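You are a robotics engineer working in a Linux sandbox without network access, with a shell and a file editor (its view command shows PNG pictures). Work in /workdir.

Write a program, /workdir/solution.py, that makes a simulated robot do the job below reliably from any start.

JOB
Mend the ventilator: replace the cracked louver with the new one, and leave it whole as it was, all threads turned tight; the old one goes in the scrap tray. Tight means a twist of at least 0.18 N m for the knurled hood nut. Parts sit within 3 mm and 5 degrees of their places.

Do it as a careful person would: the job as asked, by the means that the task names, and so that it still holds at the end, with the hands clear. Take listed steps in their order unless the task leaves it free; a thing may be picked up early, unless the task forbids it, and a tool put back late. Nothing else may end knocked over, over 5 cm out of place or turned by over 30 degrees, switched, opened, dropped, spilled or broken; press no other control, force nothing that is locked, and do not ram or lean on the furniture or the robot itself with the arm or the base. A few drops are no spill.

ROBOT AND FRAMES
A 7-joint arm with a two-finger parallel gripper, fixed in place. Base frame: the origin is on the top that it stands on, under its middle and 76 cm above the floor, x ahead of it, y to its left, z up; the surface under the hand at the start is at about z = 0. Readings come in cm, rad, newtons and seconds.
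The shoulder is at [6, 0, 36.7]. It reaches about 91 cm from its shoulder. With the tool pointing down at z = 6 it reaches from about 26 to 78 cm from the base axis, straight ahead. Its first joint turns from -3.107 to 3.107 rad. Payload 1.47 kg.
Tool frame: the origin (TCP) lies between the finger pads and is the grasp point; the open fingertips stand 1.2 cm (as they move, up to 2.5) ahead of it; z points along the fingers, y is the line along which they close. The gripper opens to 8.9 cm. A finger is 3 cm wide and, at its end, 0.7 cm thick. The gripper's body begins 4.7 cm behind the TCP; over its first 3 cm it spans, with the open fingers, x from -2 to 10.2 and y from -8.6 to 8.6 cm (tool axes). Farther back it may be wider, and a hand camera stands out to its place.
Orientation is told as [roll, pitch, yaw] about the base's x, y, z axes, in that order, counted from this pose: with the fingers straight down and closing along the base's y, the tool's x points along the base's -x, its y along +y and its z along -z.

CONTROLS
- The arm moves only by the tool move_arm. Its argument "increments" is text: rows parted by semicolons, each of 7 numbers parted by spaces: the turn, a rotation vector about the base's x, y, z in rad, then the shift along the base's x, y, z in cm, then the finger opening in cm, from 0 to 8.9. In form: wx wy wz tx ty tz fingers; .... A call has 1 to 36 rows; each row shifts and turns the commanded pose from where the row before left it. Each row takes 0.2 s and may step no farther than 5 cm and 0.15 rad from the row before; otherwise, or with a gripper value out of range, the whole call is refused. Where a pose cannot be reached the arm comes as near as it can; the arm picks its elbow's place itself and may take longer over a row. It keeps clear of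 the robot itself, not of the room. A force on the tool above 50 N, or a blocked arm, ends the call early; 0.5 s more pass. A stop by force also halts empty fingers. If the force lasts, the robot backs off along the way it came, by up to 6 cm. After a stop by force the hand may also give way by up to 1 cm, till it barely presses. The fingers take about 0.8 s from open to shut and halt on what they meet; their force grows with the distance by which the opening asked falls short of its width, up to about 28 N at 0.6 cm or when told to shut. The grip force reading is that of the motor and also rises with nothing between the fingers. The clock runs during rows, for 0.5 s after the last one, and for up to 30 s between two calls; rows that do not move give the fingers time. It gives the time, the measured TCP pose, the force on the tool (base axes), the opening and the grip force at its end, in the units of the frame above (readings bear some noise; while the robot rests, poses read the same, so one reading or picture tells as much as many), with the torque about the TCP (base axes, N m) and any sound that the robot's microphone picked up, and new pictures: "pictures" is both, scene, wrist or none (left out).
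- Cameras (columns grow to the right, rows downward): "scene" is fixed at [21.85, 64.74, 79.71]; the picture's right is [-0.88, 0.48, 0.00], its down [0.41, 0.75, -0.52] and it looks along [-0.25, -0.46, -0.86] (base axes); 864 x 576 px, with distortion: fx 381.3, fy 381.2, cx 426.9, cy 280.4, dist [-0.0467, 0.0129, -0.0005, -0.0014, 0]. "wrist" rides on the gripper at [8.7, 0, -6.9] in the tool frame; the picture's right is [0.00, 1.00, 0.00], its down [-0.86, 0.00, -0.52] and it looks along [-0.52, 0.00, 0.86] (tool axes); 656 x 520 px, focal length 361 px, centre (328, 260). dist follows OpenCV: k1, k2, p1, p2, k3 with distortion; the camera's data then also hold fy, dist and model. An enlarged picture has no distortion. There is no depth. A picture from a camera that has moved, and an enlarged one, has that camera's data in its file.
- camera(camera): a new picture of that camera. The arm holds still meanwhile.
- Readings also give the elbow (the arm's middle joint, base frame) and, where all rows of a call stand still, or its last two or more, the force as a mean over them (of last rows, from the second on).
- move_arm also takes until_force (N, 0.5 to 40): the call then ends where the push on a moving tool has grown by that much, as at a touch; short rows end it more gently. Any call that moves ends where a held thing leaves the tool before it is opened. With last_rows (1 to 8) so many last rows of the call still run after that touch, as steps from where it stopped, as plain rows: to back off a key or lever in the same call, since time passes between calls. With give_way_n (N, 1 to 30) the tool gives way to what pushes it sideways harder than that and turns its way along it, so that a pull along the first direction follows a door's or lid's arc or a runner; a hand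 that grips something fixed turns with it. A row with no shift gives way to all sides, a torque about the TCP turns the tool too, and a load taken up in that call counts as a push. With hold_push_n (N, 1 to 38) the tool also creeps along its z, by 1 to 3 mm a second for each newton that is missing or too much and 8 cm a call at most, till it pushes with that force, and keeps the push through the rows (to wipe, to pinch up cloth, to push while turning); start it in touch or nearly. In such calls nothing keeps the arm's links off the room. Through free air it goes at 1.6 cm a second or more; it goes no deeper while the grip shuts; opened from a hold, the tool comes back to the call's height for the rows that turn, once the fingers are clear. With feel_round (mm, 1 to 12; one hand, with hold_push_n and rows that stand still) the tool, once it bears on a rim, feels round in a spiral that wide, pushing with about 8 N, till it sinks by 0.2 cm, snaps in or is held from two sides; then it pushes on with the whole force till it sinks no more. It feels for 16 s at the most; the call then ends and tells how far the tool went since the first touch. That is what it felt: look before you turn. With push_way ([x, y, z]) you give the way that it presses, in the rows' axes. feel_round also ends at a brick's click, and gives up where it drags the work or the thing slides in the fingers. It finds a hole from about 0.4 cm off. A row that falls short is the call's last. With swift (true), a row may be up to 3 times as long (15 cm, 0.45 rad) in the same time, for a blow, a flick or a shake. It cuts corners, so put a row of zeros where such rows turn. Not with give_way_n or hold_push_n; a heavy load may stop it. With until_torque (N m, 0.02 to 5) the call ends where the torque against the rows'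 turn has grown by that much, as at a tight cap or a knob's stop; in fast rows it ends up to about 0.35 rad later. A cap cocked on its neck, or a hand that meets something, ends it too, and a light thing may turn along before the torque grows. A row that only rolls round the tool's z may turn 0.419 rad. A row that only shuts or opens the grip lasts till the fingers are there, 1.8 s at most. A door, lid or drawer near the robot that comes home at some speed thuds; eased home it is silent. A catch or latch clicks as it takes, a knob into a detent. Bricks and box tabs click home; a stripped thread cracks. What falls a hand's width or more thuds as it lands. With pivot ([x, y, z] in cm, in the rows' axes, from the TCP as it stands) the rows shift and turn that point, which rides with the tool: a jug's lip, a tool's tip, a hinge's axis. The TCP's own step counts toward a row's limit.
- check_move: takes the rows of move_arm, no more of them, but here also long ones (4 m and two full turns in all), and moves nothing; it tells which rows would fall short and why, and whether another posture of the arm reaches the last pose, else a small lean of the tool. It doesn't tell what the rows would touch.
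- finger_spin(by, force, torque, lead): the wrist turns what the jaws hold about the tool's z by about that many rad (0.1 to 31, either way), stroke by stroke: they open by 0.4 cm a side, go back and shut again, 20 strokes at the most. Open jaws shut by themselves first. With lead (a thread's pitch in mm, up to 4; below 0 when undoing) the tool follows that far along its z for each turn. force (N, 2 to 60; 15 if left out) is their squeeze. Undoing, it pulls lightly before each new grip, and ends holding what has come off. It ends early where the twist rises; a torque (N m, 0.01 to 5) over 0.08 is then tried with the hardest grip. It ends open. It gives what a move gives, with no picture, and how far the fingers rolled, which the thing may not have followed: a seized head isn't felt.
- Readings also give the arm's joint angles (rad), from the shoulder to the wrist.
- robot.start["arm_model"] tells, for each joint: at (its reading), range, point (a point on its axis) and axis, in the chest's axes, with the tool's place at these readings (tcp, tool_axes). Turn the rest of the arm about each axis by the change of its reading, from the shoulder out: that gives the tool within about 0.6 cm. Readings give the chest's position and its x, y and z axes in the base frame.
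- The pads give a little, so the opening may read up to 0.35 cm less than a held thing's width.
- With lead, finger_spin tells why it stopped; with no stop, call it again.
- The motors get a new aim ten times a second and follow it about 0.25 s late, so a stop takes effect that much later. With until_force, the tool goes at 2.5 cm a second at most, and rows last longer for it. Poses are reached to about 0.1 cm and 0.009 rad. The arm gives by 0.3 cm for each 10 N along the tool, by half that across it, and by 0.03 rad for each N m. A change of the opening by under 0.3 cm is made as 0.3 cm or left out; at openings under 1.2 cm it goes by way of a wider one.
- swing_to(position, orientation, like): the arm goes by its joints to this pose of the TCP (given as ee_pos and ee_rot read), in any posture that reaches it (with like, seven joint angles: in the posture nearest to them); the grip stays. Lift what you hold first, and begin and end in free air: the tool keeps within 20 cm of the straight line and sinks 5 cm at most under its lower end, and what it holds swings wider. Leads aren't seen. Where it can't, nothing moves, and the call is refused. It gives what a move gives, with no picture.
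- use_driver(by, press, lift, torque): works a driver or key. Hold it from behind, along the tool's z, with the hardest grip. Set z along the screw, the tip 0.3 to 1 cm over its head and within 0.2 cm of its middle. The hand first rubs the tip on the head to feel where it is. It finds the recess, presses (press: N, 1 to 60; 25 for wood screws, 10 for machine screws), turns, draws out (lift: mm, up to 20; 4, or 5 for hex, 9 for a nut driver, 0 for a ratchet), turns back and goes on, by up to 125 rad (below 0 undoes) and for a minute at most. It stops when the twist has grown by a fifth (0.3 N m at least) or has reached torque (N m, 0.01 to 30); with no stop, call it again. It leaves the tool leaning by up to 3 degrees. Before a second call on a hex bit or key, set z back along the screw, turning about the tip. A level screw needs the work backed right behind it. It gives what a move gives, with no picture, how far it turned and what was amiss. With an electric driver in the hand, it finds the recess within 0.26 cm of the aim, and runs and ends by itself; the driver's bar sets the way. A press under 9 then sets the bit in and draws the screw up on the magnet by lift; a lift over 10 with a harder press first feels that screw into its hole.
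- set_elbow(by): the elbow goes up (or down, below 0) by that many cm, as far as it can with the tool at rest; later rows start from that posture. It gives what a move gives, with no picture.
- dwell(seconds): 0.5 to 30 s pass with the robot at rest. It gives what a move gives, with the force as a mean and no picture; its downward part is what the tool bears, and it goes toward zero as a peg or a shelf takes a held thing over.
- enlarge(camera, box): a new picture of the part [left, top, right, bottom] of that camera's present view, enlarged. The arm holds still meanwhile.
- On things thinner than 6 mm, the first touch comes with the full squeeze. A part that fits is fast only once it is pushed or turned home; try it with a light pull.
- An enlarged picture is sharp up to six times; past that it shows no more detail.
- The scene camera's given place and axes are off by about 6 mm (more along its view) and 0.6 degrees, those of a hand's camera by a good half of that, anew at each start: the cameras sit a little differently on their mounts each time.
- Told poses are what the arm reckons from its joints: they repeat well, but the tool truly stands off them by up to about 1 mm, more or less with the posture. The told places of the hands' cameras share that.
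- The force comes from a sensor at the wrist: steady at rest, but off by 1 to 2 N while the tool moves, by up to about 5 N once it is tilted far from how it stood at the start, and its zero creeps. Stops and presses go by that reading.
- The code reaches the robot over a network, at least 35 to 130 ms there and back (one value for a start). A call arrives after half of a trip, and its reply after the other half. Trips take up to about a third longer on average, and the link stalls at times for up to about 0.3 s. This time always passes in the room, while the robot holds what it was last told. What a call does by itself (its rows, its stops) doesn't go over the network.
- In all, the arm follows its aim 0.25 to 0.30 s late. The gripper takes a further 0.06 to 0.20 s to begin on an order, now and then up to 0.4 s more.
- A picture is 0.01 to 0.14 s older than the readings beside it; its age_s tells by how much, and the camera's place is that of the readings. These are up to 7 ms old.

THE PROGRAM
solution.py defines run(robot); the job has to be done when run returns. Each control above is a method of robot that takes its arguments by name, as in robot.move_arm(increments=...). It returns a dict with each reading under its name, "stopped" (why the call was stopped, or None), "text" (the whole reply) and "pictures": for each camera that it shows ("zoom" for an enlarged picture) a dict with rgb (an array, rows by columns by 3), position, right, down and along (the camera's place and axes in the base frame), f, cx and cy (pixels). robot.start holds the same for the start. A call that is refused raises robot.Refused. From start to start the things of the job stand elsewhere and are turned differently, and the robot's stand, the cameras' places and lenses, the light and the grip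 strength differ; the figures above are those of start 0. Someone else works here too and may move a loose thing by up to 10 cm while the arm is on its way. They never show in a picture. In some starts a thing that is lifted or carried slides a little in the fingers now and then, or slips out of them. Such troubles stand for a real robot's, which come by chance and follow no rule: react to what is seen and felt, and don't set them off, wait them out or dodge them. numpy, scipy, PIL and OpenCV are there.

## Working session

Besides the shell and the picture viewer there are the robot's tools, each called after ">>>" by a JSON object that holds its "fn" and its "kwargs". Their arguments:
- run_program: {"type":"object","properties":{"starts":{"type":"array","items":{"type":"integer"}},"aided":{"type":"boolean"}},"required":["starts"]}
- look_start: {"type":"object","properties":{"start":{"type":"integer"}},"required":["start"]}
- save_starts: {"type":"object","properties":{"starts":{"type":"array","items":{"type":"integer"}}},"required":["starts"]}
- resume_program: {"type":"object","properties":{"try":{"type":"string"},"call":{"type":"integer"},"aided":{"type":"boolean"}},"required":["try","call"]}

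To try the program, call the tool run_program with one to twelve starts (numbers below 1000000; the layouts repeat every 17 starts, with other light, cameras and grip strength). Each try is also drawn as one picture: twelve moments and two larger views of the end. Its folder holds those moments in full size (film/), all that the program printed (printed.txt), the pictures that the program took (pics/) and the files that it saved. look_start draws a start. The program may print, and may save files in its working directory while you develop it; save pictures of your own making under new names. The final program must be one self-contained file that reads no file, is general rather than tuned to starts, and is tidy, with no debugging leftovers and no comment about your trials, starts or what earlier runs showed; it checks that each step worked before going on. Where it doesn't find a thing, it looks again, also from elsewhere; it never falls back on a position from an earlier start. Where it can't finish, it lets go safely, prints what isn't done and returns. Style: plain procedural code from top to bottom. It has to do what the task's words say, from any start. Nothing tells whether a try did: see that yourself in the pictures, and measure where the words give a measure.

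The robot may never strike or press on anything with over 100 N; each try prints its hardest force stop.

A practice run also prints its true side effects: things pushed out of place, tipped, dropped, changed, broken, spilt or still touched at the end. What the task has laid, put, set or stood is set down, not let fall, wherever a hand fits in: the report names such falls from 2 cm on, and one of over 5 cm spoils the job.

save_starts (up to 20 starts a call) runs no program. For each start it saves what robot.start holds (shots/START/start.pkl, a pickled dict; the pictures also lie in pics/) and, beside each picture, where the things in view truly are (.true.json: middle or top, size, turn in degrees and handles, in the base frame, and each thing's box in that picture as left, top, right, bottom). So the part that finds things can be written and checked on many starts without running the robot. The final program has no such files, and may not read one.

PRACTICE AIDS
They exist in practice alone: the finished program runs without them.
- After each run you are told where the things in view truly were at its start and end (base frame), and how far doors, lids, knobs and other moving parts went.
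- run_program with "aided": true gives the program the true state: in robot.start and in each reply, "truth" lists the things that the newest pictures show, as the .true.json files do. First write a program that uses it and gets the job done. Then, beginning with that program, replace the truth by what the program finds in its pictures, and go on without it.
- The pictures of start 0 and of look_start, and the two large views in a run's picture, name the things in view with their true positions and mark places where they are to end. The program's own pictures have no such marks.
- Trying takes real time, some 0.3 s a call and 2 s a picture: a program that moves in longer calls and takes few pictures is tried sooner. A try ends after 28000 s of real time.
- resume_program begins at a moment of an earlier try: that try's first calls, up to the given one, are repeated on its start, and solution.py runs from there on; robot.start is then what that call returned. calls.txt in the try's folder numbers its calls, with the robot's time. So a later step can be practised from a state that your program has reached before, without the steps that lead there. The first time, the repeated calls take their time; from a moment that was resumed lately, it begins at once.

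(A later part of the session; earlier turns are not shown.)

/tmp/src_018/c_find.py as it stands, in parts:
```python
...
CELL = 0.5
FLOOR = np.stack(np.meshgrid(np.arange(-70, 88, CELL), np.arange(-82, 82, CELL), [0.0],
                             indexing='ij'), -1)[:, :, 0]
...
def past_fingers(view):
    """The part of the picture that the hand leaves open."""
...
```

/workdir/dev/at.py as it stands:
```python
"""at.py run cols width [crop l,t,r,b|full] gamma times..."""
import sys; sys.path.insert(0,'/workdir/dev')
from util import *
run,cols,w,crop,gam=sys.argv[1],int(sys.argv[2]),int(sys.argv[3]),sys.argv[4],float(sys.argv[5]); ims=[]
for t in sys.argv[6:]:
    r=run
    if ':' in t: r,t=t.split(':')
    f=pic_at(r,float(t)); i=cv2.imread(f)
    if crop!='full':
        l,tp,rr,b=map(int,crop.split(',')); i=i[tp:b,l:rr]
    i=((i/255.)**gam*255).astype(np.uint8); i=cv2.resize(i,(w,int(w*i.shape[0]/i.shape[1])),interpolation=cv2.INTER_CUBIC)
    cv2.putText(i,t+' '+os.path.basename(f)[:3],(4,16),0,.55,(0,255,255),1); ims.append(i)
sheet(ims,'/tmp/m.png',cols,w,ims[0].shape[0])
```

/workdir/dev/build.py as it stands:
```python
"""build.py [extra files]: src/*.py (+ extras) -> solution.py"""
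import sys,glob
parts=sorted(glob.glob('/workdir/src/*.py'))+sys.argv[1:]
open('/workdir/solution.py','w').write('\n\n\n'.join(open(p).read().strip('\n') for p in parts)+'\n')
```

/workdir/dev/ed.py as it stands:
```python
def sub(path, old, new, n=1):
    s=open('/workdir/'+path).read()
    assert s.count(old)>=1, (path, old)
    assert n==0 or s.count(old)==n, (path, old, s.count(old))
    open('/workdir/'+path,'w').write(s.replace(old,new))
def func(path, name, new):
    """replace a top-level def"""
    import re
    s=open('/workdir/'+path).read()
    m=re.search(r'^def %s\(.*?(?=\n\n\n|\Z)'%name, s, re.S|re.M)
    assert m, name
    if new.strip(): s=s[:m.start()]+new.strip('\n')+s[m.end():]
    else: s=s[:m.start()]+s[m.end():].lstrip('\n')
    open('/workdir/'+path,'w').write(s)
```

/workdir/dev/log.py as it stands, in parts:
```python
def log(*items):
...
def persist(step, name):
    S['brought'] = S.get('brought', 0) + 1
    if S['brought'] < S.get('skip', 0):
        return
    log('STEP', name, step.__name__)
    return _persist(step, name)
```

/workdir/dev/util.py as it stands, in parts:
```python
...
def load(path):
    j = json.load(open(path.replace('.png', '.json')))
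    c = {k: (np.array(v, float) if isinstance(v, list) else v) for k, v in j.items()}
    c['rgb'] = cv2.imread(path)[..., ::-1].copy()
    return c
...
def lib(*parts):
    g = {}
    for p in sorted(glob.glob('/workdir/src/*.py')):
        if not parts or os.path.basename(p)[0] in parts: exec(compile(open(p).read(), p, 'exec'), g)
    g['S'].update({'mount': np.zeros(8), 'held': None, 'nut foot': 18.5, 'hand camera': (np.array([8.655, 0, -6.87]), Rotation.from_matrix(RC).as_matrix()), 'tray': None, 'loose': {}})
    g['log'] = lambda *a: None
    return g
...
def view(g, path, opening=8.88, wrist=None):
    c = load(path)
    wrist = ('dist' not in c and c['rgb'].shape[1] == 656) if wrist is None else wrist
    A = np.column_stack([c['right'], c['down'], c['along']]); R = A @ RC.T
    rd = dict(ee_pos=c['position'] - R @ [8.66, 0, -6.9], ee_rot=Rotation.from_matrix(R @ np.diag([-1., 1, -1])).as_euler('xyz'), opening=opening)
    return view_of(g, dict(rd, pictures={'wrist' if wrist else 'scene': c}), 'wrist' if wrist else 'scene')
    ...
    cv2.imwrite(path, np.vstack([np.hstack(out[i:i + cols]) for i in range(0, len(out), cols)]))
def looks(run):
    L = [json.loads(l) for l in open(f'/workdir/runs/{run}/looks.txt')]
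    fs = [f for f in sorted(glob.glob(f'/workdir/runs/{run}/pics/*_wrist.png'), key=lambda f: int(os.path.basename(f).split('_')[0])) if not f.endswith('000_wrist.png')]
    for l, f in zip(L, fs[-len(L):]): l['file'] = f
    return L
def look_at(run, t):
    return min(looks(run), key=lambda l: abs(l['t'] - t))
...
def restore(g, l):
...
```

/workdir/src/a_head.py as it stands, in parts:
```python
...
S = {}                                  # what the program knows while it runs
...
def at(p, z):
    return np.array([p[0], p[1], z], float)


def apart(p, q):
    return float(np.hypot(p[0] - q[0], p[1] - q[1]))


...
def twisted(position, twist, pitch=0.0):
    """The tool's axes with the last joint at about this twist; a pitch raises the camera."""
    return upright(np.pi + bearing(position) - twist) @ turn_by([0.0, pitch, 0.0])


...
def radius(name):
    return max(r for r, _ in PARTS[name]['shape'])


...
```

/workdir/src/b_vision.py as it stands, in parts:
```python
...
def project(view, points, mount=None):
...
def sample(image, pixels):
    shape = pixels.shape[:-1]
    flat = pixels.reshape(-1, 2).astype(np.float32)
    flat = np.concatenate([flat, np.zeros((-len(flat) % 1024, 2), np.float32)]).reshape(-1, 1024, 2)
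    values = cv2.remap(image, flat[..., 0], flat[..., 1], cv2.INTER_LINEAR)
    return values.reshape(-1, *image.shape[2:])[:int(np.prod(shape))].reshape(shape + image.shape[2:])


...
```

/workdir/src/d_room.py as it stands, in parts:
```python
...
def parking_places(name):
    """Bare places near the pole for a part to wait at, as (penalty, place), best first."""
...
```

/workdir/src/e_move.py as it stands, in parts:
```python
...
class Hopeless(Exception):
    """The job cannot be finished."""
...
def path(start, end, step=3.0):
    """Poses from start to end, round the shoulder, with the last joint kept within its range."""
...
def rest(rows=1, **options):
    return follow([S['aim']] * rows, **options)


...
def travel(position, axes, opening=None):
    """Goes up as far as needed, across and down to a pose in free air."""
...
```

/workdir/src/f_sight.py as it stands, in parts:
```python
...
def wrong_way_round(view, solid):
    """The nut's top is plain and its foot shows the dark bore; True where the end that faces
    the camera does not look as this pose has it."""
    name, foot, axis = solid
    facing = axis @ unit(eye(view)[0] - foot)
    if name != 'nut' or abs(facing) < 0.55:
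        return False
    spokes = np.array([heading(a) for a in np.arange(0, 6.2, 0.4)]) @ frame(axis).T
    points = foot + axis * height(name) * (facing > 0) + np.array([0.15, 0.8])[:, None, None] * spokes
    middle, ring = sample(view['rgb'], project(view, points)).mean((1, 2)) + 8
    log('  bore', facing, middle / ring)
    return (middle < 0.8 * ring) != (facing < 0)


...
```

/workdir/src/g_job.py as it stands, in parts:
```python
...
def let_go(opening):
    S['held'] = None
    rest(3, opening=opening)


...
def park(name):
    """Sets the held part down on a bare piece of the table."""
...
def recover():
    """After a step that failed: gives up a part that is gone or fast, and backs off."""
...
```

```bash
cd /workdir && sed -i 's/middle < 0.8 \* ring/middle < 0.72 * ring/' src/f_sight.py && cat > dev/x_drop.py <<'EOF'
TRUE = {'nut': 'knurled hood nut', 'hood': 'rain hood', 'new louver': 'louver', 'cracked louver': 'cracked louver'}
def tr(names):
    seen = S['robot'].camera(camera='scene')['truth'] + S['robot'].camera(camera='wrist')['truth']
    return [(x['centre'], x.get('tilt')) for x in seen if x['name'] in names][:1]
def drop_test(name, cases):
    for pitch, z in cases:
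        persist(take, name)
        log('TEST drop', pitch, z)
        place = parking_places(name)[0][1]
        axes = twisted(place, 1.57 if pitch else 0.0, pitch)
        travel(at(place, z), axes)
        S['last seen'][name] = place
        let_go(8.0)
        rest(8)
        seen = tr((TRUE[name],))
        log('TRUTH', seen)
        print('dropped', name, pitch, z, place[:2], seen, '%.0f' % S['reading']['clock'])
        recover()
        try:
            persist(take, name)
        finally:
            seen = tr((TRUE[name],))
            log('TRUTH', seen)
            print('   then', seen, '%.0f' % S['reading']['clock'])
    park(name)
_sd = set_down
def set_down(*a):
    name = S['held']
    try: _sd(*a)
    finally: log('TRUTH', tr((TRUE[name],)), S['loose'].get(name))
_survey = survey
def survey():
    _survey()
    experiment()
    raise Hopeless('experiment over')
EOF
cat > /tmp/x.py <<'EOF'
def experiment():
    drop_test('nut', [(0.0, 24), (0.9, 12), (0.45, 22)])
EOF
python3 dev/build.py dev/log.py dev/x_drop.py /tmp/x.py
```

```text
(no output)
```

>>> {"fn": "run_program", "kwargs": {"starts": [1,4,7,9,12,14], "aided": true}}

```text
start 1: the program ran to its end; ended at 813 s after 391 calls; force stops 0; side effects: none; picture: runs/031_start1/film.png
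truly, at the start (base frame, cm): cover pole middle [33.8, -35.3, 9.9], turned 15.0 degrees; louver middle [57.0, -50.6, 1.7], turned 139.0 degrees; rain hood middle [33.8, -35.3, 16.9], turned 15.0 degrees; knurled hood nut middle [33.8, -35.3, 19.7], turned 15.0 degrees; scrap tray top [16.5, -41.0, 0.4], turned 0.0 degrees; scrap tray middle [16.5, -41.0, 1.4], turned 0.0 degrees
truly, at the end (base frame, cm): cover pole middle [33.8, -35.3, 9.9], turned 15.0 degrees; louver middle [57.0, -50.6, 1.7], turned 139.0 degrees; rain hood middle [33.8, -35.3, 16.9], turned 15.0 degrees; knurled hood nut middle [40.0, -18.1, 1.2], turned 167.0 degrees; scrap tray top [16.5, -41.0, 0.4], turned 0.0 degrees; grey canvas swatch middle [42.3, -1.5, 1.5], turned -90.0 degrees; blue canvas swatch middle [33.8, -1.5, 1.5], turned -90.0 degrees; swatch rest middle [29.5, -1.5, 0.7], turned -90.0 degrees; teal canvas swatch middle [25.3, -1.5, 1.5], turned -90.0 degrees; cover pole leaflet middle [71.3, -20.5, 13.3], turned 5.0 degrees; yellow canvas swatch middle [16.8, -1.5, 1.5], turned -90.0 degrees
dropped nut 0.0 24 [ 30. -54.] [([24.1, -54.6, 1.7], 90)] 165
   then [([29.4, -53.6, 6.1], 0)] 239
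dropped nut 0.9 12 [ 30. -54.] [([33.8, -52.2, 1.2], 180)] 250
Trying again: the nut is not where it was
   then [([30.6, -53.7, 6.2], 0)] 582
dropped nut 0.45 22 [ 30. -54.] [] 592
Trying again: the nut is not where it was
   then [([29.1, -53.4, 6.2], 0)] 767
Stopped: there is no bare place for the nut. Not done: take the nut off; take the hood off; put the cracked louver in the scrap tray; put the new louver on; put the hood on; screw the nut on tight.

start 4: the program ran to its end; ended at 494 s after 250 calls; force stops 0; side effects: none; picture: runs/031_start4/film.png
truly, at the start (base frame, cm): cover pole middle [56.0, 9.5, 9.9], turned -114.0 degrees; louver middle [45.3, 19.0, 1.7], turned 111.0 degrees; rain hood middle [56.0, 9.5, 16.9], turned -114.0 degrees; knurled hood nut middle [56.0, 9.5, 19.7], turned -114.0 degrees; cracked louver middle [56.0, 9.5, 14.2], turned -114.0 degrees; scrap tray top [58.3, 31.5, 0.4], turned -135.0 degrees; cover pole leaflet middle [28.5, -22.0, 13.3], turned -142.0 degrees
truly, at the end (base frame, cm): cover pole middle [56.0, 9.6, 9.9], turned -113.0 degrees; louver middle [45.3, 19.0, 1.7], turned 111.0 degrees; rain hood middle [56.0, 9.5, 16.9], turned -113.0 degrees; knurled hood nut middle [40.0, 30.0, 1.2], turned 131.0 degrees; cracked louver middle [56.0, 9.6, 14.2], turned -113.0 degrees; scrap tray top [58.3, 31.5, 0.4], turned -135.0 degrees; scrap tray middle [58.3, 31.5, 1.4], turned -135.0 degrees
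dropped nut 0.0 24 [34. 24.] [] 172
   then [([42.1, 35.3, 6.2], 0)] 287
dropped nut 0.9 12 [34. 24.] [([31.6, 26.6, 1.2], 180)] 300
   then [([41.9, 35.7, 6.1], 0)] 422
dropped nut 0.45 22 [34. 24.] [([36.6, 22.2, 1.2], 0)] 433
   then [([36.5, 22.2, 6.2], 0)] 479
Stopped: experiment over. Not done: take the nut off; take the hood off; put the cracked louver in the scrap tray; put the new louver on; put the hood on; screw the nut on tight.

start 7: the program ran to its end; ended at 463 s after 227 calls; force stops 0; side effects: none; picture: runs/031_start7/film.png
truly, at the start (base frame, cm): cover pole middle [54.5, -7.8, 9.9], turned 164.0 degrees; louver middle [59.2, -29.3, 1.7], turned -30.0 degrees; rain hood middle [54.5, -7.8, 16.9], turned 164.0 degrees; knurled hood nut middle [54.5, -7.8, 19.7], turned 164.0 degrees; scrap tray top [73.5, -19.0, 0.4], turned 180.0 degrees
truly, at the end (base frame, cm): cover pole middle [54.5, -7.8, 9.9], turned 164.0 degrees; louver middle [59.2, -29.3, 1.7], turned -30.0 degrees; rain hood middle [54.5, -7.8, 16.9], turned 164.0 degrees; knurled hood nut middle [42.2, 6.0, 1.2], turned -23.0 degrees; scrap tray top [73.5, -19.0, 0.4], turned 180.0 degrees
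dropped nut 0.0 24 [42.  6.] [([43.2, -2.6, 1.2], 180)] 187
Trying again: the nut is not where it was set down
   then [([42.1, 5.7, 6.3], 0)] 334
dropped nut 0.9 12 [42.  6.] [([42.6, 3.1, 1.2], 0)] 348
   then [([42.5, 3.1, 6.2], 0)] 391
dropped nut 0.45 22 [42.  6.] [([47.5, -17.5, 1.2], 0)] 400
   then [([47.5, -17.5, 6.2], 0)] 444
Stopped: experiment over. Not done: take the nut off; take the hood off; put the cracked louver in the scrap tray; put the new louver on; put the hood on; screw the nut on tight.

start 9: the program ran to its end; ended at 298 s after 142 calls; force stops 0; side effects: wj hood nut on the floor; picture: runs/031_start9/film.png
truly, at the start (base frame, cm): cover pole middle [45.7, 23.2, 9.9], turned -110.0 degrees; louver middle [23.8, 35.0, 1.7], turned -109.0 degrees; rain hood middle [45.7, 23.2, 16.9], turned -110.0 degrees; knurled hood nut middle [45.7, 23.2, 19.7], turned -110.0 degrees; scrap tray top [54.8, 42.1, 0.4], turned -135.0 degrees
truly, at the end (base frame, cm): cover pole middle [45.7, 23.2, 9.9], turned -110.0 degrees; louver middle [23.8, 35.0, 1.7], turned -109.0 degrees; rain hood middle [45.8, 23.2, 16.9], turned -110.0 degrees; scrap tray top [54.8, 42.1, 0.4], turned -135.0 degrees; scrap tray middle [54.8, 42.1, 1.4], turned -135.0 degrees
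dropped nut 0.0 24 [36. 40.] [] 172
   then [([36.5, 39.9, 6.2], 0)] 285
Stopped: the nut left the fingers. Not done: take the nut off; take the hood off; put the cracked louver in the scrap tray; put the new louver on; put the hood on; screw the nut on tight.

start 12: the program ran to its end; ended at 446 s after 199 calls; force stops 0; side effects: none; picture: runs/031_start12/film.png
truly, at the start (base frame, cm): cover pole middle [49.3, 21.9, 9.9], turned -120.0 degrees; louver middle [28.1, 21.6, 1.7], turned -66.0 degrees; rain hood middle [49.3, 21.9, 16.9], turned -120.0 degrees; knurled hood nut middle [49.3, 21.9, 19.7], turned -120.0 degrees; cracked louver middle [49.3, 21.9, 14.2], turned -120.0 degrees; scrap tray top [54.8, 42.1, 0.4], turned -135.0 degrees; scrap tray middle [54.8, 42.1, 1.4], turned -135.0 degrees
truly, at the end (base frame, cm): cover pole middle [49.3, 21.9, 9.9], turned -120.0 degrees; louver middle [28.1, 21.6, 1.7], turned -66.0 degrees; rain hood middle [49.3, 21.9, 16.9], turned -120.0 degrees; knurled hood nut middle [45.9, 29.1, 1.6], turned -76.0 degrees; cracked louver middle [49.3, 21.9, 14.2], turned -120.0 degrees; scrap tray top [54.8, 42.1, 0.4], turned -135.0 degrees; scrap tray middle [54.8, 42.1, 1.4], turned -135.0 degrees
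dropped nut 0.0 24 [36. 36.] [] 172
   then [([36.7, 36.1, 6.2], 0)] 288
dropped nut 0.9 12 [36. 36.] [([45.9, 29.1, 1.6], 50)] 299
Trying again: there is no room for the hand at the nut
Trying again: there is no room for the hand at the nut
Trying again: there is no room for the hand at the nut
Trying again: there is no room for the hand at the nut
Trying again: there is no room for the hand at the nut
Trying again: there is no room for the hand at the nut
Trying again: there is no room for the hand at the nut
Trying again: there is no room for the hand at the nut
Trying again: there is no room for the hand at the nut
Trying again: there is no room for the hand at the nut
   then [([45.9, 29.1, 1.6], 50)] 445
Stopped: the nut could not be brought to its place. Not done: take the nut off; take the hood off; put the cracked louver in the scrap tray; put the new louver on; put the hood on; screw the nut on tight.

start 14: the program ran to its end; ended at 287 s after 145 calls; force stops 0; side effects: none; picture: runs/031_start14/film.png
truly, at the start (base frame, cm): cover pole middle [45.4, 34.9, 9.9], turned -144.0 degrees; louver middle [31.5, 24.6, 1.7], turned -180.0 degrees; rain hood middle [45.4, 34.9, 16.9], turned -144.0 degrees; knurled hood nut middle [45.4, 34.9, 19.7], turned -144.0 degrees; cracked louver middle [45.4, 34.9, 14.2], turned -144.0 degrees; scrap tray top [58.3, 45.6, 0.4], turned -135.0 degrees
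truly, at the end (base frame, cm): 
dropped nut 0.0 24 [30. 46.] [([28.0, 46.9, 1.2], 180)] 165
   then [([33.5, 49.9, 6.2], 0)] 278
Stopped: the nut left the fingers. Not done: take the nut off; take the hood off; put the cracked louver in the scrap tray; put the new louver on; put the hood on; screw the nut on tight.
```

```bash
cd /workdir; grep -v "held?\|bore\|on rod\|  free\| pole \|undo\|pull" runs/031_start1/log.txt | cut -c1-215 | sed -n '5,200p'
```

```text
155 held nut 0.79 [-0.00 0.00 2.78] [-0.00 0.00 -1.00]
155 TEST drop 0.00 24
162 SOUND heard: thud
165 TRUTH [[[24.10 -54.60 1.70] 90]]
166 STEP nut take
183 spots [[0.97 24.00 -54.50 0.00] [0.68 32.00 -41.00 0.00] [0.67 28.50 -34.00 0.00] [0.61 28.50 -38.00 0.00] [0.64 61.50 -22.00 0.00] [0.61 32.00 -10.00 0.00] [0.16 34.00 -39.00 12.50]]
196 tumbled nut [[0.52 24.20 -54.60 1.70 0.99 0.12 0.00] [0.39 24.30 -54.50 1.70 0.43 -0.56 0.71] [0.38 24.40 -54.60 1.70 0.70 -0.13 0.71] [0.38 24.30 -54.60 1.70 0.85 0.52 0.00] [0.38 24.30 -54.50 1.70 0.53 -0.46 0
205 part nut 0.61 0.85 [22.64 -54.70 1.66] [1.00 0.08 0.00]
213 held nut 0.73 [-0.92 -0.00 2.03] [0.90 -0.00 -0.43]
218 park [30.00 -54.00 0.00] 0.04 0.00
223 set down nut 0.49
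227 part nut 0.87 0.94 [29.28 -53.58 0.00] [0.00 0.00 1.00]
227 TRUTH [[[29.40 -53.60 1.20] 0]] [nut [29.28 -53.58 0.00] [0.00 0.00 1.00]]
232 part nut 0.69 0.90 [29.36 -53.69 0.00] [0.00 0.00 1.00]
239 held nut 0.68 [-0.02 0.00 2.83] [0.00 -0.00 -1.00]
239 TRUTH [[[29.40 -53.60 6.10] 0]]
239 STEP nut take
241 held nut 0.71 [-0.02 0.00 2.83] [0.00 -0.00 -1.00]
241 TEST drop 0.90 12
248 SOUND heard: thud
250 TRUTH [[[33.80 -52.20 1.20] 180]]
252 STEP nut take
270 spots [[1.06 34.00 -52.00 0.00] [0.66 32.50 -41.00 0.00] [0.67 29.00 -38.50 0.00] [0.67 28.50 -33.50 0.00] [0.74 32.00 -10.00 0.00] [0.64 61.50 -22.00 0.00] [0.17 33.50 -39.00 12.50]]
282 tumbled nut [[0.50 33.70 -52.20 0.90 0.00 0.00 -1.00] [0.39 34.00 -52.10 1.70 0.71 -0.03 0.71] [0.35 34.00 -52.10 1.70 0.19 -0.68 0.71] [0.34 33.90 -52.40 1.70 0.45 -0.54 0.71] [0.34 33.80 -52.40 1.70 0.62 0.33 
299 tumbled nut [[0.36 33.30 -41.50 2.90 0.10 1.00 0.00] [0.35 31.60 -41.10 2.90 0.35 0.94 0.00] [0.23 32.70 -41.30 2.90 -0.35 0.61 0.71] [0.20 31.60 -41.00 2.90 0.60 0.37 0.71] [0.19 31.50 -41.00 2.90 0.84 0.55 0.0
314 spots [[1.07 34.00 -52.00 0.00] [0.53 38.50 -39.00 0.00] [0.53 36.50 -30.00 0.00] [0.68 61.00 -25.00 0.00] [0.54 51.00 -29.50 0.00] [0.25 38.50 -39.00 12.50] [0.53 -12.50 -39.50 0.00]]
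325 tumbled nut [[0.32 36.90 -40.50 2.90 -0.56 0.83 0.00] [0.28 33.90 -41.20 2.90 0.19 0.98 0.00] [0.26 34.20 -41.20 2.90 0.04 1.00 0.00] [0.21 34.90 -41.10 2.90 0.05 0.71 0.71] [0.21 34.80 -41.10 2.90 0.34 0.62 0.7
335 tumbled nut [[0.31 34.30 -29.90 2.90 -0.09 1.00 0.00] [0.30 36.90 -30.30 2.90 0.43 0.90 0.00] [0.29 35.50 -30.10 2.90 -0.39 -0.92 0.00] [0.26 34.60 -29.70 2.90 0.04 -1.00 0.00] [0.21 35.40 -30.40 2.90 0.64 -0.31
353 spots [[1.06 34.00 -52.00 0.00] [0.56 37.50 -39.50 0.00] [0.52 30.50 -39.50 0.00] [0.59 30.50 -31.00 0.00] [0.59 -12.00 -52.00 0.00] [0.33 38.00 -33.50 12.50] [0.49 58.50 -27.50 0.00]]
363 tumbled nut [[0.26 28.80 -38.90 2.90 0.82 0.58 0.00] [0.21 28.60 -38.30 2.90 0.69 -0.16 0.71] [0.20 28.20 -36.90 2.90 0.64 -0.31 0.71] [0.19 28.80 -39.00 2.90 0.55 0.83 0.00] [0.17 28.10 -35.70 2.90 0.99 0.13 0.
372 tumbled nut [[0.48 33.50 -29.50 2.90 -0.14 0.99 0.00] [0.48 32.00 -30.00 2.90 -0.41 0.91 0.00] [0.29 33.20 -29.70 2.90 -0.03 -1.00 0.00] [0.24 33.50 -30.10 2.90 -0.03 0.71 0.71] [0.21 32.50 -30.30 2.90 0.70 0.11
388 spots [[1.10 33.50 -52.00 0.00] [0.59 37.00 -39.50 0.00] [0.57 30.50 -30.50 0.00] [0.48 38.50 -32.00 0.00] [0.56 31.50 -10.00 0.00] [0.51 -13.00 -65.00 0.00] [0.22 31.50 -38.00 12.50]]
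400 tumbled nut [[0.34 37.30 -30.80 2.90 -0.47 -0.88 0.00] [0.28 36.30 -30.60 2.90 0.31 0.95 0.00] [0.22 36.80 -31.20 2.90 0.59 -0.39 0.71] [0.18 36.60 -31.20 2.90 0.58 0.40 0.71] [0.17 36.10 -30.90 2.90 0.39 -0.92 
414 tumbled nut []
429 spots [[0.65 38.00 -31.50 0.00] [0.54 36.00 -41.50 0.00] [0.55 29.00 -37.00 0.00] [0.57 29.50 -31.50 0.00] [0.55 54.00 -29.00 0.00] [0.62 -12.50 -39.50 0.00] [0.35 37.50 -33.00 12.50]]
443 tumbled nut [[0.28 33.20 -41.40 2.90 0.10 1.00 0.00] [0.24 32.50 -41.20 2.90 0.21 0.98 0.00] [0.22 31.80 -40.80 2.90 0.61 0.36 0.71] [0.21 31.50 -41.10 2.90 -0.49 -0.87 0.00] [0.19 32.00 -41.00 2.90 0.47 0.53 0.
452 tumbled nut [[0.51 29.00 -38.50 2.90 -0.89 -0.46 0.00] [0.39 30.90 -40.20 2.90 0.56 0.83 0.00] [0.34 30.20 -39.60 2.90 0.37 0.93 0.00] [0.32 28.80 -38.60 2.90 0.89 0.46 0.00] [0.30 31.60 -40.40 2.90 0.37 0.60 0.
461 part nut 0.03 0.54 [32.18 -38.94 2.86] [-0.90 -0.44 0.00]
461 TROUBLE the nut is not where it was [26.47 -39.80 8.86] 6.00 
478 spots [[1.07 34.00 -52.00 0.00] [0.65 31.00 -40.50 0.00] [0.55 29.50 -31.50 0.00] [0.54 36.50 -40.50 0.00] [0.73 62.00 -24.00 0.00] [0.19 36.50 -40.50 12.50] [0.54 72.50 -28.50 0.00]]
492 tumbled nut [[0.53 33.70 -52.20 0.90 0.00 0.00 -1.00] [0.38 33.80 -52.40 1.70 0.85 -0.52 0.00] [0.37 33.80 -52.40 1.70 0.64 0.31 0.71] [0.36 33.80 -52.20 1.70 0.69 0.14 0.71] [0.36 33.60 -52.10 1.70 -0.58 0.41 0
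501 part nut 0.64 0.86 [33.47 -52.27 2.53] [-0.06 0.01 -1.00]
508 held nut 0.78 [-0.79 -0.00 1.53] [0.44 -0.00 0.90]
513 park [30.00 -54.00 0.00] 0.08 1.02
519 set down nut -0.43
532 tumbled nut [[0.51 30.30 -53.40 1.70 -0.93 -0.37 0.00] [0.35 30.20 -53.60 1.70 0.93 0.38 0.00] [0.33 30.40 -53.40 1.70 0.98 0.18 0.00] [0.33 30.20 -53.40 1.70 0.12 -0.70 0.71] [0.31 30.30 -53.50 1.70 0.60 -0.37 
532 TRUTH [[[30.40 -53.40 1.70] 90]] [nut [31.53 -52.94 1.66] [-0.93 -0.37 0.00]]
537 part nut 0.59 0.83 [31.74 -53.00 1.66] [-0.94 -0.35 0.00]
545 held nut 0.80 [-0.97 -0.00 1.96] [0.90 -0.00 -0.43]
550 park [30.00 -54.00 0.00] 0.03 0.00
555 set down nut 0.52
559 part nut 0.34 0.32 [30.62 -53.75 0.00] [0.00 0.00 1.00]
568 tumbled nut [[0.71 30.50 -53.80 1.40 0.00 0.00 1.00] [0.42 30.40 -53.90 1.70 -0.36 -0.61 0.71] [0.40 30.50 -53.90 1.70 -0.08 -0.70 0.71] [0.38 30.40 -53.90 1.70 -0.61 -0.36 0.71] [0.37 30.50 -53.80 1.70 0.32 -0.
568 TRUTH [[[30.50 -53.80 1.20] 0]] [nut [30.51 -53.78 0.00] [0.00 0.00 1.00]]
574 part nut 0.44 0.94 [30.54 -53.80 0.00] [0.00 0.00 1.00]
582 held nut 0.68 [-0.15 0.00 2.85] [-0.00 -0.00 -1.00]
582 TRUTH [[[30.60 -53.70 6.20] 0]]
582 STEP nut take
584 held nut 0.67 [-0.15 0.00 2.85] [-0.00 -0.00 -1.00]
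584 TEST drop 0.45 22
590 SOUND heard: thud
592 TRUTH []
594 STEP nut take
609 spots [[1.07 -2.00 -56.50 0.00] [0.67 31.00 -40.50 0.00] [0.67 28.50 -33.50 0.00] [0.82 32.00 -10.00 0.00] [0.58 34.00 -30.50 0.00] [0.64 61.50 -22.00 0.00] [0.28 33.50 -39.00 12.50]]
620 tumbled nut [[0.81 -2.60 -56.30 1.70 0.04 -0.71 0.71] [0.81 -2.60 -56.30 1.70 0.61 -0.36 0.71] [0.78 -2.70 -56.30 1.70 0.69 -0.14 0.71] [0.70 -2.60 -56.30 1.70 -0.28 -0.65 0.71] [0.63 -2.70 -56.20 0.90 0.00 0.00
626 part nut 0.52 0.88 [-2.82 -55.55 0.71] [0.14 -0.69 0.71]
634 held nut 0.45 [-1.00 -0.00 2.62] [0.70 -0.00 -0.71]
641 park [30.00 -54.00 0.00] 0.09 0.07
646 set down nut 0.79
650 part nut 0.43 0.90 [31.37 -55.57 0.00] [0.00 0.00 1.00]
650 TRUTH [[[31.50 -55.60 1.20] 180]] [nut [31.37 -55.57 0.00] [0.00 0.00 1.00]]
655 part nut 0.30 0.94 [31.58 -55.83 0.00] [0.00 0.00 1.00]
655 TROUBLE the nut is not where it was [31.41 -55.55 7.81] 5.95 
676 spots [[0.98 31.50 -56.00 0.00] [0.73 31.00 -40.50 0.00] [0.68 28.50 -33.50 0.00] [0.55 54.00 -51.00 0.00] [0.63 61.00 -22.00 0.00] [0.55 -12.50 -63.00 0.00] [0.21 37.00 -37.00 12.50]]
688 tumbled nut [[0.55 31.50 -55.60 0.90 0.00 0.00 -1.00] [0.36 31.50 -55.70 1.70 0.69 0.14 0.71] [0.36 31.60 -55.70 1.70 0.66 0.26 0.71] [0.36 31.60 -55.90 1.70 -0.53 -0.47 0.71] [0.35 31.70 -55.70 1.70 0.85 0.52 0
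693 part nut 0.56 0.87 [31.40 -55.62 2.30] [0.00 0.00 -1.00]
701 held nut 0.70 [-0.56 -0.00 1.25] [0.43 0.00 0.90]
707 park [30.00 -54.00 0.00] 0.09 0.66
714 set down nut -0.44
727 tumbled nut [[0.50 28.90 -54.80 1.70 0.77 -0.64 0.00] [0.50 28.90 -54.70 1.70 0.68 -0.73 0.00] [0.45 29.00 -54.80 1.70 0.69 0.14 0.71] [0.44 28.90 -54.80 1.70 0.68 0.21 0.71] [0.42 29.00 -54.80 1.70 0.30 -0.64 0
727 TRUTH [[[28.80 -54.60 1.60] 90]] [nut [27.95 -53.94 1.65] [0.74 -0.66 0.09]]
733 part nut 0.60 0.91 [27.86 -53.94 1.65] [0.78 -0.62 0.09]
740 held nut 0.82 [-1.22 -0.00 1.79] [0.96 0.00 -0.27]
745 park [30.00 -54.00 0.00] 0.03 0.00
751 set down nut 0.23
755 part nut 0.90 0.91 [28.98 -53.36 0.00] [0.00 0.00 1.00]
755 TRUTH [[[29.10 -53.40 1.20] 0]] [nut [28.98 -53.36 0.00] [0.00 0.00 1.00]]
760 part nut 0.66 0.92 [29.09 -53.47 0.00] [0.00 0.00 1.00]
767 held nut 0.71 [-0.10 0.00 2.88] [-0.00 -0.00 -1.00]
767 TRUTH [[[29.10 -53.40 6.20] 0]]
772 park [30.00 -54.00 0.00] 1.00 24.61
776 park [50.00 -40.00 0.00] 1.00 8.42
781 park [16.00 -56.00 0.00] 1.00 39.09
785 park [42.00 -50.00 0.00] 1.00 21.85
793 park [18.00 -26.00 0.00] 1.00 19.96
799 park [40.00 -18.00 0.00] 1.00 3.98
805 set down nut -0.08
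809 part nut 0.82 0.92 [40.07 -18.11 0.00] [0.00 0.00 1.00]
809 TRUTH [[[40.00 -18.10 1.20] 0]] [nut [40.07 -18.11 0.00] [0.00 0.00 1.00]]
```

```bash
cd /workdir && python3 dev/at.py 031_start1 4 400 full 1 196 278 282 559 574 620 650 772 776 781 785 793
```

```text
(no output)
```

View /tmp/m.png

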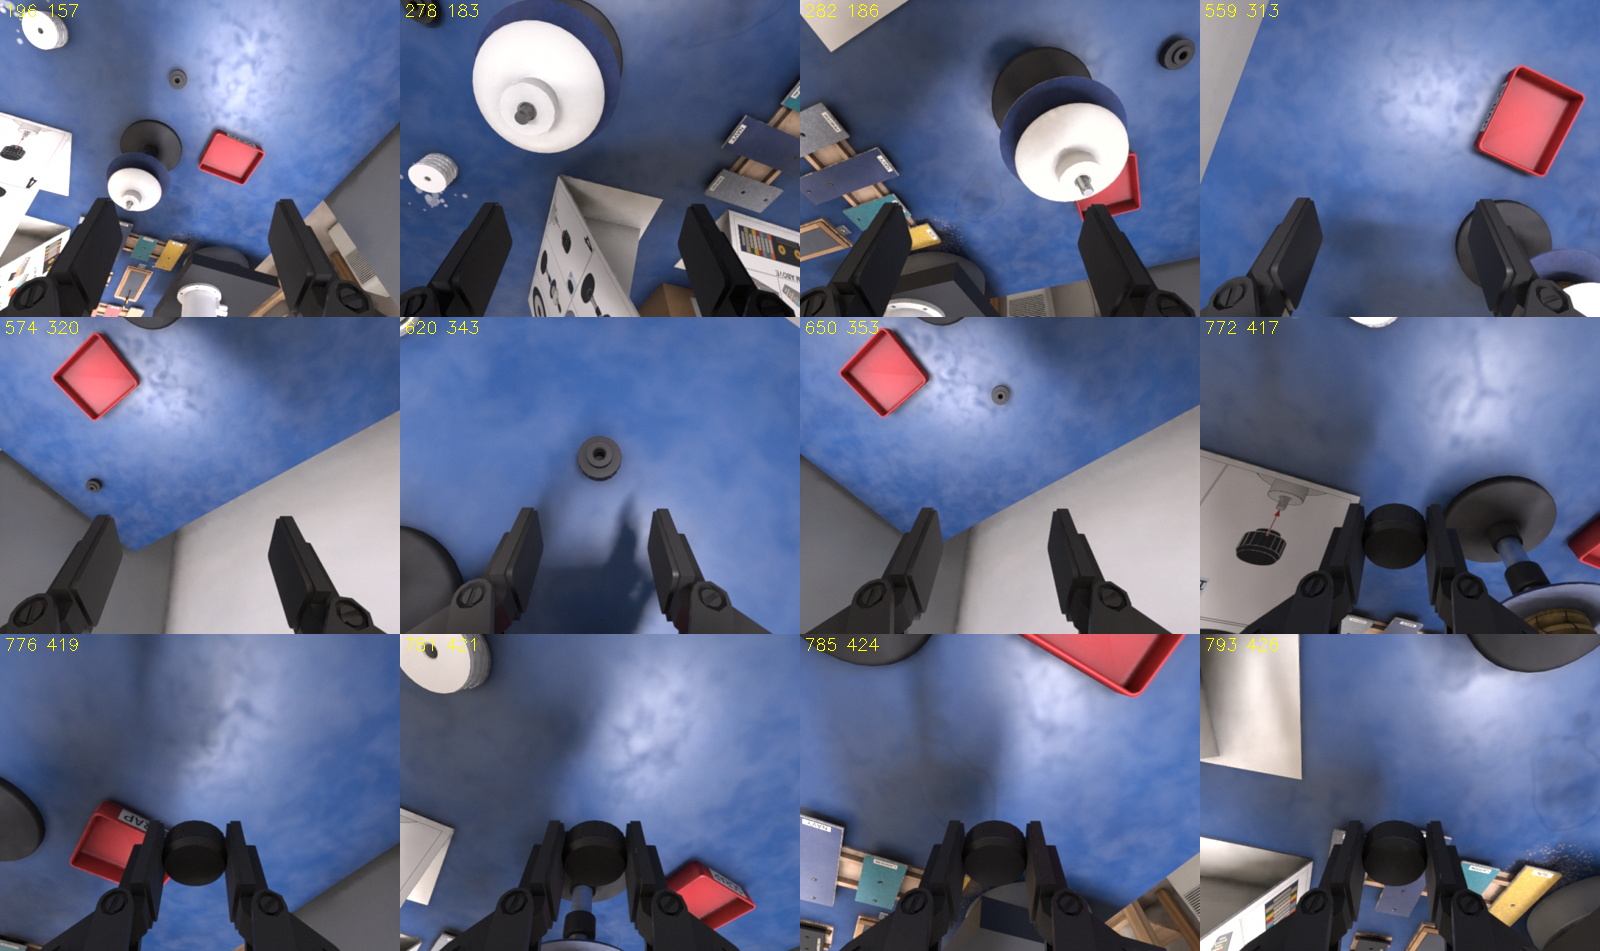

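```bash
cd /workdir && python3 - <<'EOF'
import sys; sys.path.insert(0,'/workdir/dev')
from ed import *
sub('dev/util.py',"""    for l, f in zip(L, fs[-len(L):]): l['file'] = f
""","""    J = [json.load(open(f.replace('.png', '.json'))) for f in fs]; k = 0
    for l in L:
        R = Rotation.from_euler('xyz', l['ee_rot']).as_matrix() @ np.diag([-1., 1, -1]); p = l['ee_pos'] + R @ l['cam'][0]
        while np.linalg.norm(p - J[k]['position']) > 0.15: k += 1
        l['file'] = fs[k]; k += 1
""")
sub('dev/util.py',"def looks(run):","import functools\n@functools.cache\ndef looks(run):")
EOF
cat > dev/t_bare.py <<'EOF'
import sys; sys.path.insert(0,'/workdir/dev')
from util import *
import re
g=lib(); S=g['S']; globals().update({k:v for k,v in g.items() if not k.startswith('__')})
def taken(view, place, r, thr):
    step = np.linalg.norm(cv2.morphologyEx(view['rgb'], cv2.MORPH_GRADIENT, np.ones((3, 3), np.uint8)), axis=-1)
    edges = (step > thr) * (cv2.erode(view['colours']['table'], np.ones((7, 7), np.uint8)) < 0.3) * past_fingers(view)
    edges = cv2.dilate(edges.astype(np.float32), np.ones((9, 9), np.uint8))
    m = np.linalg.norm(FLOOR - place, axis=-1) < r + 2.5
    return sample(edges, project(view, FLOOR[m])).sum() * CELL ** 2
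for run in sorted(os.path.basename(r) for r in glob.glob('/workdir/runs/018_*')+glob.glob('/workdir/runs/031_*')):
    out=[]
    for line in open(f'/workdir/runs/{run}/log.txt'):
        m=re.match(r'(\d+) park \[(\S+) (\S+) \S+\] (\S+) (\S+)',line)
        if m and float(m[4])>0.3:
            l=look_at(run,int(m[1])); v=restore(g,l); p=np.array([float(m[2]),float(m[3]),0])
            out.append('%s %s: %.0f>%.0f/%.0f'%(m[1],l['held'][:3],float(m[5]),taken(v,p,radius(l['held']),25),taken(v,p,radius(l['held']),40)))
    pos=[]
    for l in looks(run):
        for n,s in l['loose'].items():
            if not l['held'] and apart(l['ee_pos'],s[0])<3 and 7<l['ee_pos'][2]<20 and len(pos)<4 and n!='cracked louver':
                v=restore(g,l); pos.append('%s %.0f/%.0f'%(n[:3],taken(v,np.array(s[0])*[1,1,0],1.66,25),taken(v,np.array(s[0])*[1,1,0],1.66,40)))
    print(run[4:],out,pos)
EOF
python3 dev/t_bare.py;  python3 dev/at.py 031_start1 4 400 160,60,500,330 0.7 196 278 282 559 574 620 650 655
```

```text
Traceback (most recent call last):
  File "/workdir/dev/t_bare.py", line 16, in <module>
    l=look_at(run,int(m[1])); v=restore(g,l); p=np.array([float(m[2]),float(m[3]),0])
  File "/workdir/dev/util.py", line 57, in look_at
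    return min(looks(run), key=lambda l: abs(l['t'] - t))
               ~~~~~^^^^^
  File "/workdir/dev/util.py", line 53, in looks
    while np.linalg.norm(p - J[k]['position']) > 0.15: k += 1
                             ~^^^
IndexError: list index out of range
Traceback (most recent call last):
  File "/workdir/dev/at.py", line 8, in <module>
    f=pic_at(r,float(t)); i=cv2.imread(f)
  File "/workdir/dev/util.py", line 59, in pic_at
    return look_at(run, t)['file']
           ~~~~~~~^^^^^^^^
  File "/workdir/dev/util.py", line 57, in look_at
    return min(looks(run), key=lambda l: abs(l['t'] - t))
               ~~~~~^^^^^
  File "/workdir/dev/util.py", line 53, in looks
    while np.linalg.norm(p - J[k]['position']) > 0.15: k += 1
                             ~^^^
IndexError: list index out of range
```

View /tmp/m.png

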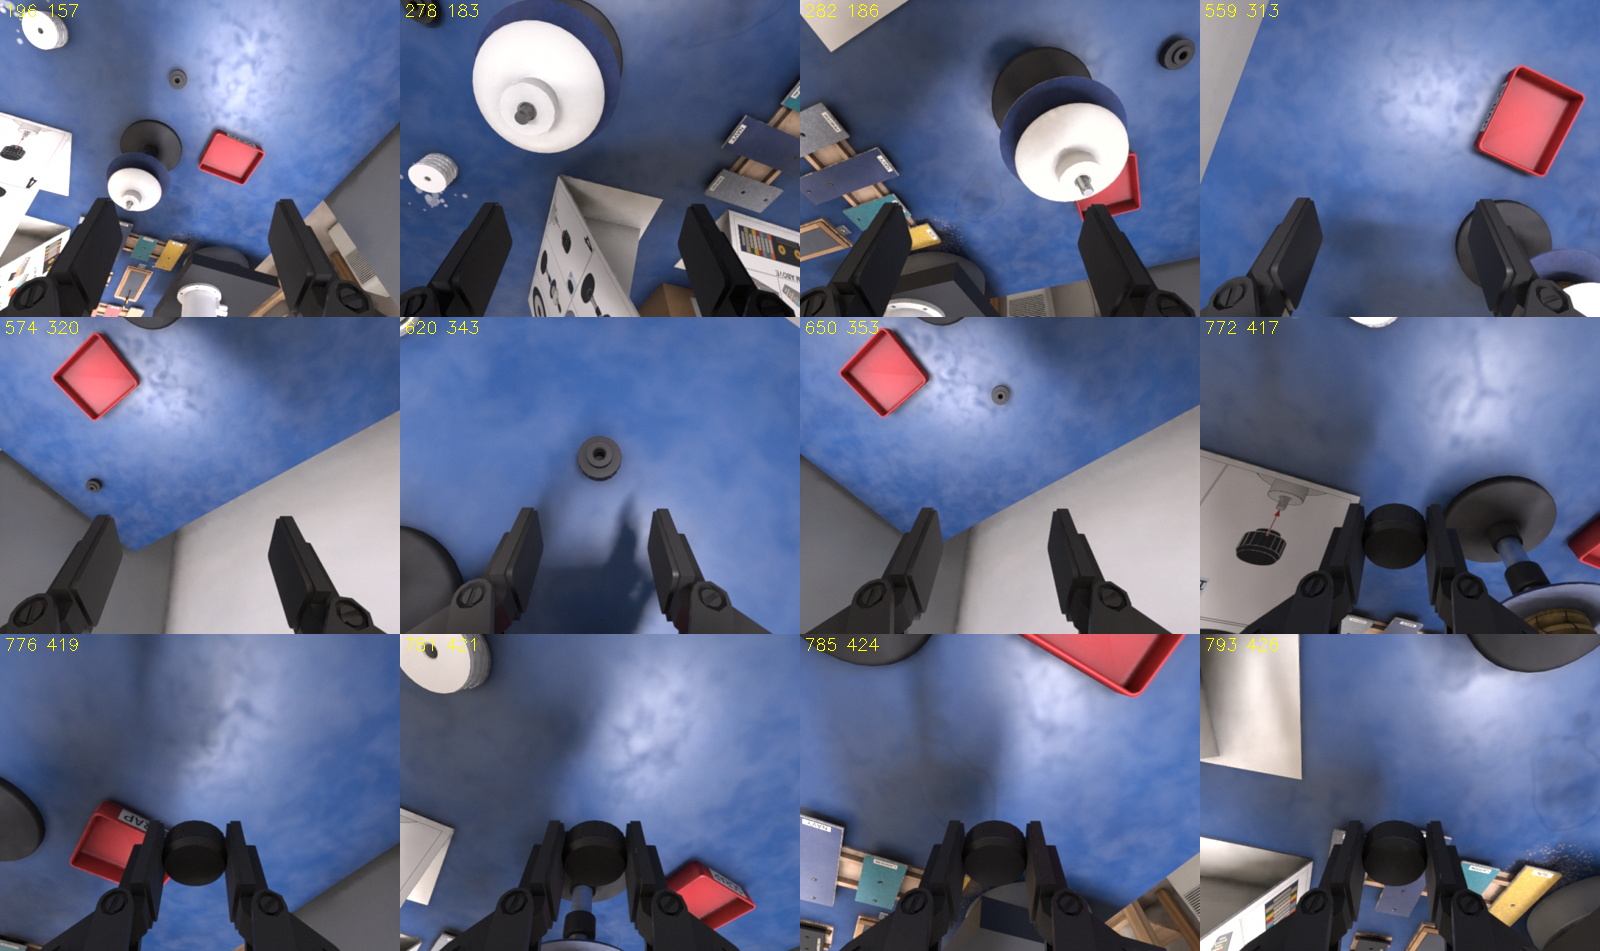

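```bash
cd /workdir && sed -i "s/J\[k\]\['position'\]) > 0.15/J[k]['position']) > 0.6/" dev/util.py; python3 dev/t_bare.py;  python3 dev/at.py 031_start1 4 400 160,60,500,330 0.7 196 278 282 559 574 620 650 655
```

```text
start108 ['153 nut: 0>0/0', '181 hoo: 0>0/0'] ['nut 12/8', 'hoo 17/11', 'new 18/17', 'hoo 15/10']
start109 ['146 nut: 0>0/0', '176 hoo: 16>0/0', '236 hoo: 0>0/0'] ['nut 11/8', 'hoo 21/14', 'hoo 15/13', 'new 23/22']
start110 ['154 nut: 0>0/0', '182 hoo: 2>0/0'] ['nut 11/3', 'hoo 18/13', 'new 5/4', 'new 29/21']
start111 ['153 nut: 0>0/0', '182 hoo: 10>0/0', '187 hoo: 0>0/0'] ['nut 13/9', 'hoo 13/8', 'new 21/19', 'hoo 15/12']
start112 ['151 nut: 0>0/0', '178 hoo: 6>0/0', '184 hoo: 0>0/0'] ['nut 12/9', 'hoo 20/14', 'new 20/20', 'hoo 20/15']
start113 ['148 nut: 0>0/0', '176 hoo: 1>0/0', '233 new: 0>0/0'] ['nut 10/8', 'hoo 18/13', 'new 38/31', 'new 36/24']
start114 ['166 nut: 0>0/0', '195 hoo: 5>0/0', '198 hoo: 0>0/0', '264 new: 33>0/0', '270 new: 6>0/0', '273 new: 0>0/0'] ['nut 13/7', 'hoo 17/10', 'new 30/27', 'new 28/24']
start115 ['154 nut: 0>0/0', '182 hoo: 0>0/0'] ['nut 11/7', 'hoo 18/15', 'new 23/20', 'hoo 19/15']
start116 ['157 nut: 0>0/0', '186 hoo: 0>0/0'] ['nut 11/7', 'hoo 14/10', 'new 18/17', 'new 19/17']
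start117 ['154 nut: 0>0/0', '182 hoo: 1>0/0', '339 hoo: 0>0/0'] ['nut 12/9', 'hoo 18/14', 'new 24/21', 'new 23/21']
start1 ['772 nut: 25>0/0', '776 nut: 8>0/0', '781 nut: 39>0/0', '785 nut: 22>0/0', '793 nut: 20>0/0', '799 nut: 4>0/0'] ['nut 12/9', 'nut 16/12', 'nut 5/3', 'nut 14/8']
start12 [] ['nut 11/8', 'nut 8/6']
start14 [] ['nut 14/10', 'nut 12/11']
start4 ['482 nut: 0>0/0'] ['nut 15/7', 'nut 8/6', 'nut 10/6', 'nut 8/6']
start7 ['452 nut: 0>0/0'] ['nut 19/15', 'nut 10/8', 'nut 10/7', 'nut 11/9']
start9 [] ['nut 17/12', 'nut 12/9']
```

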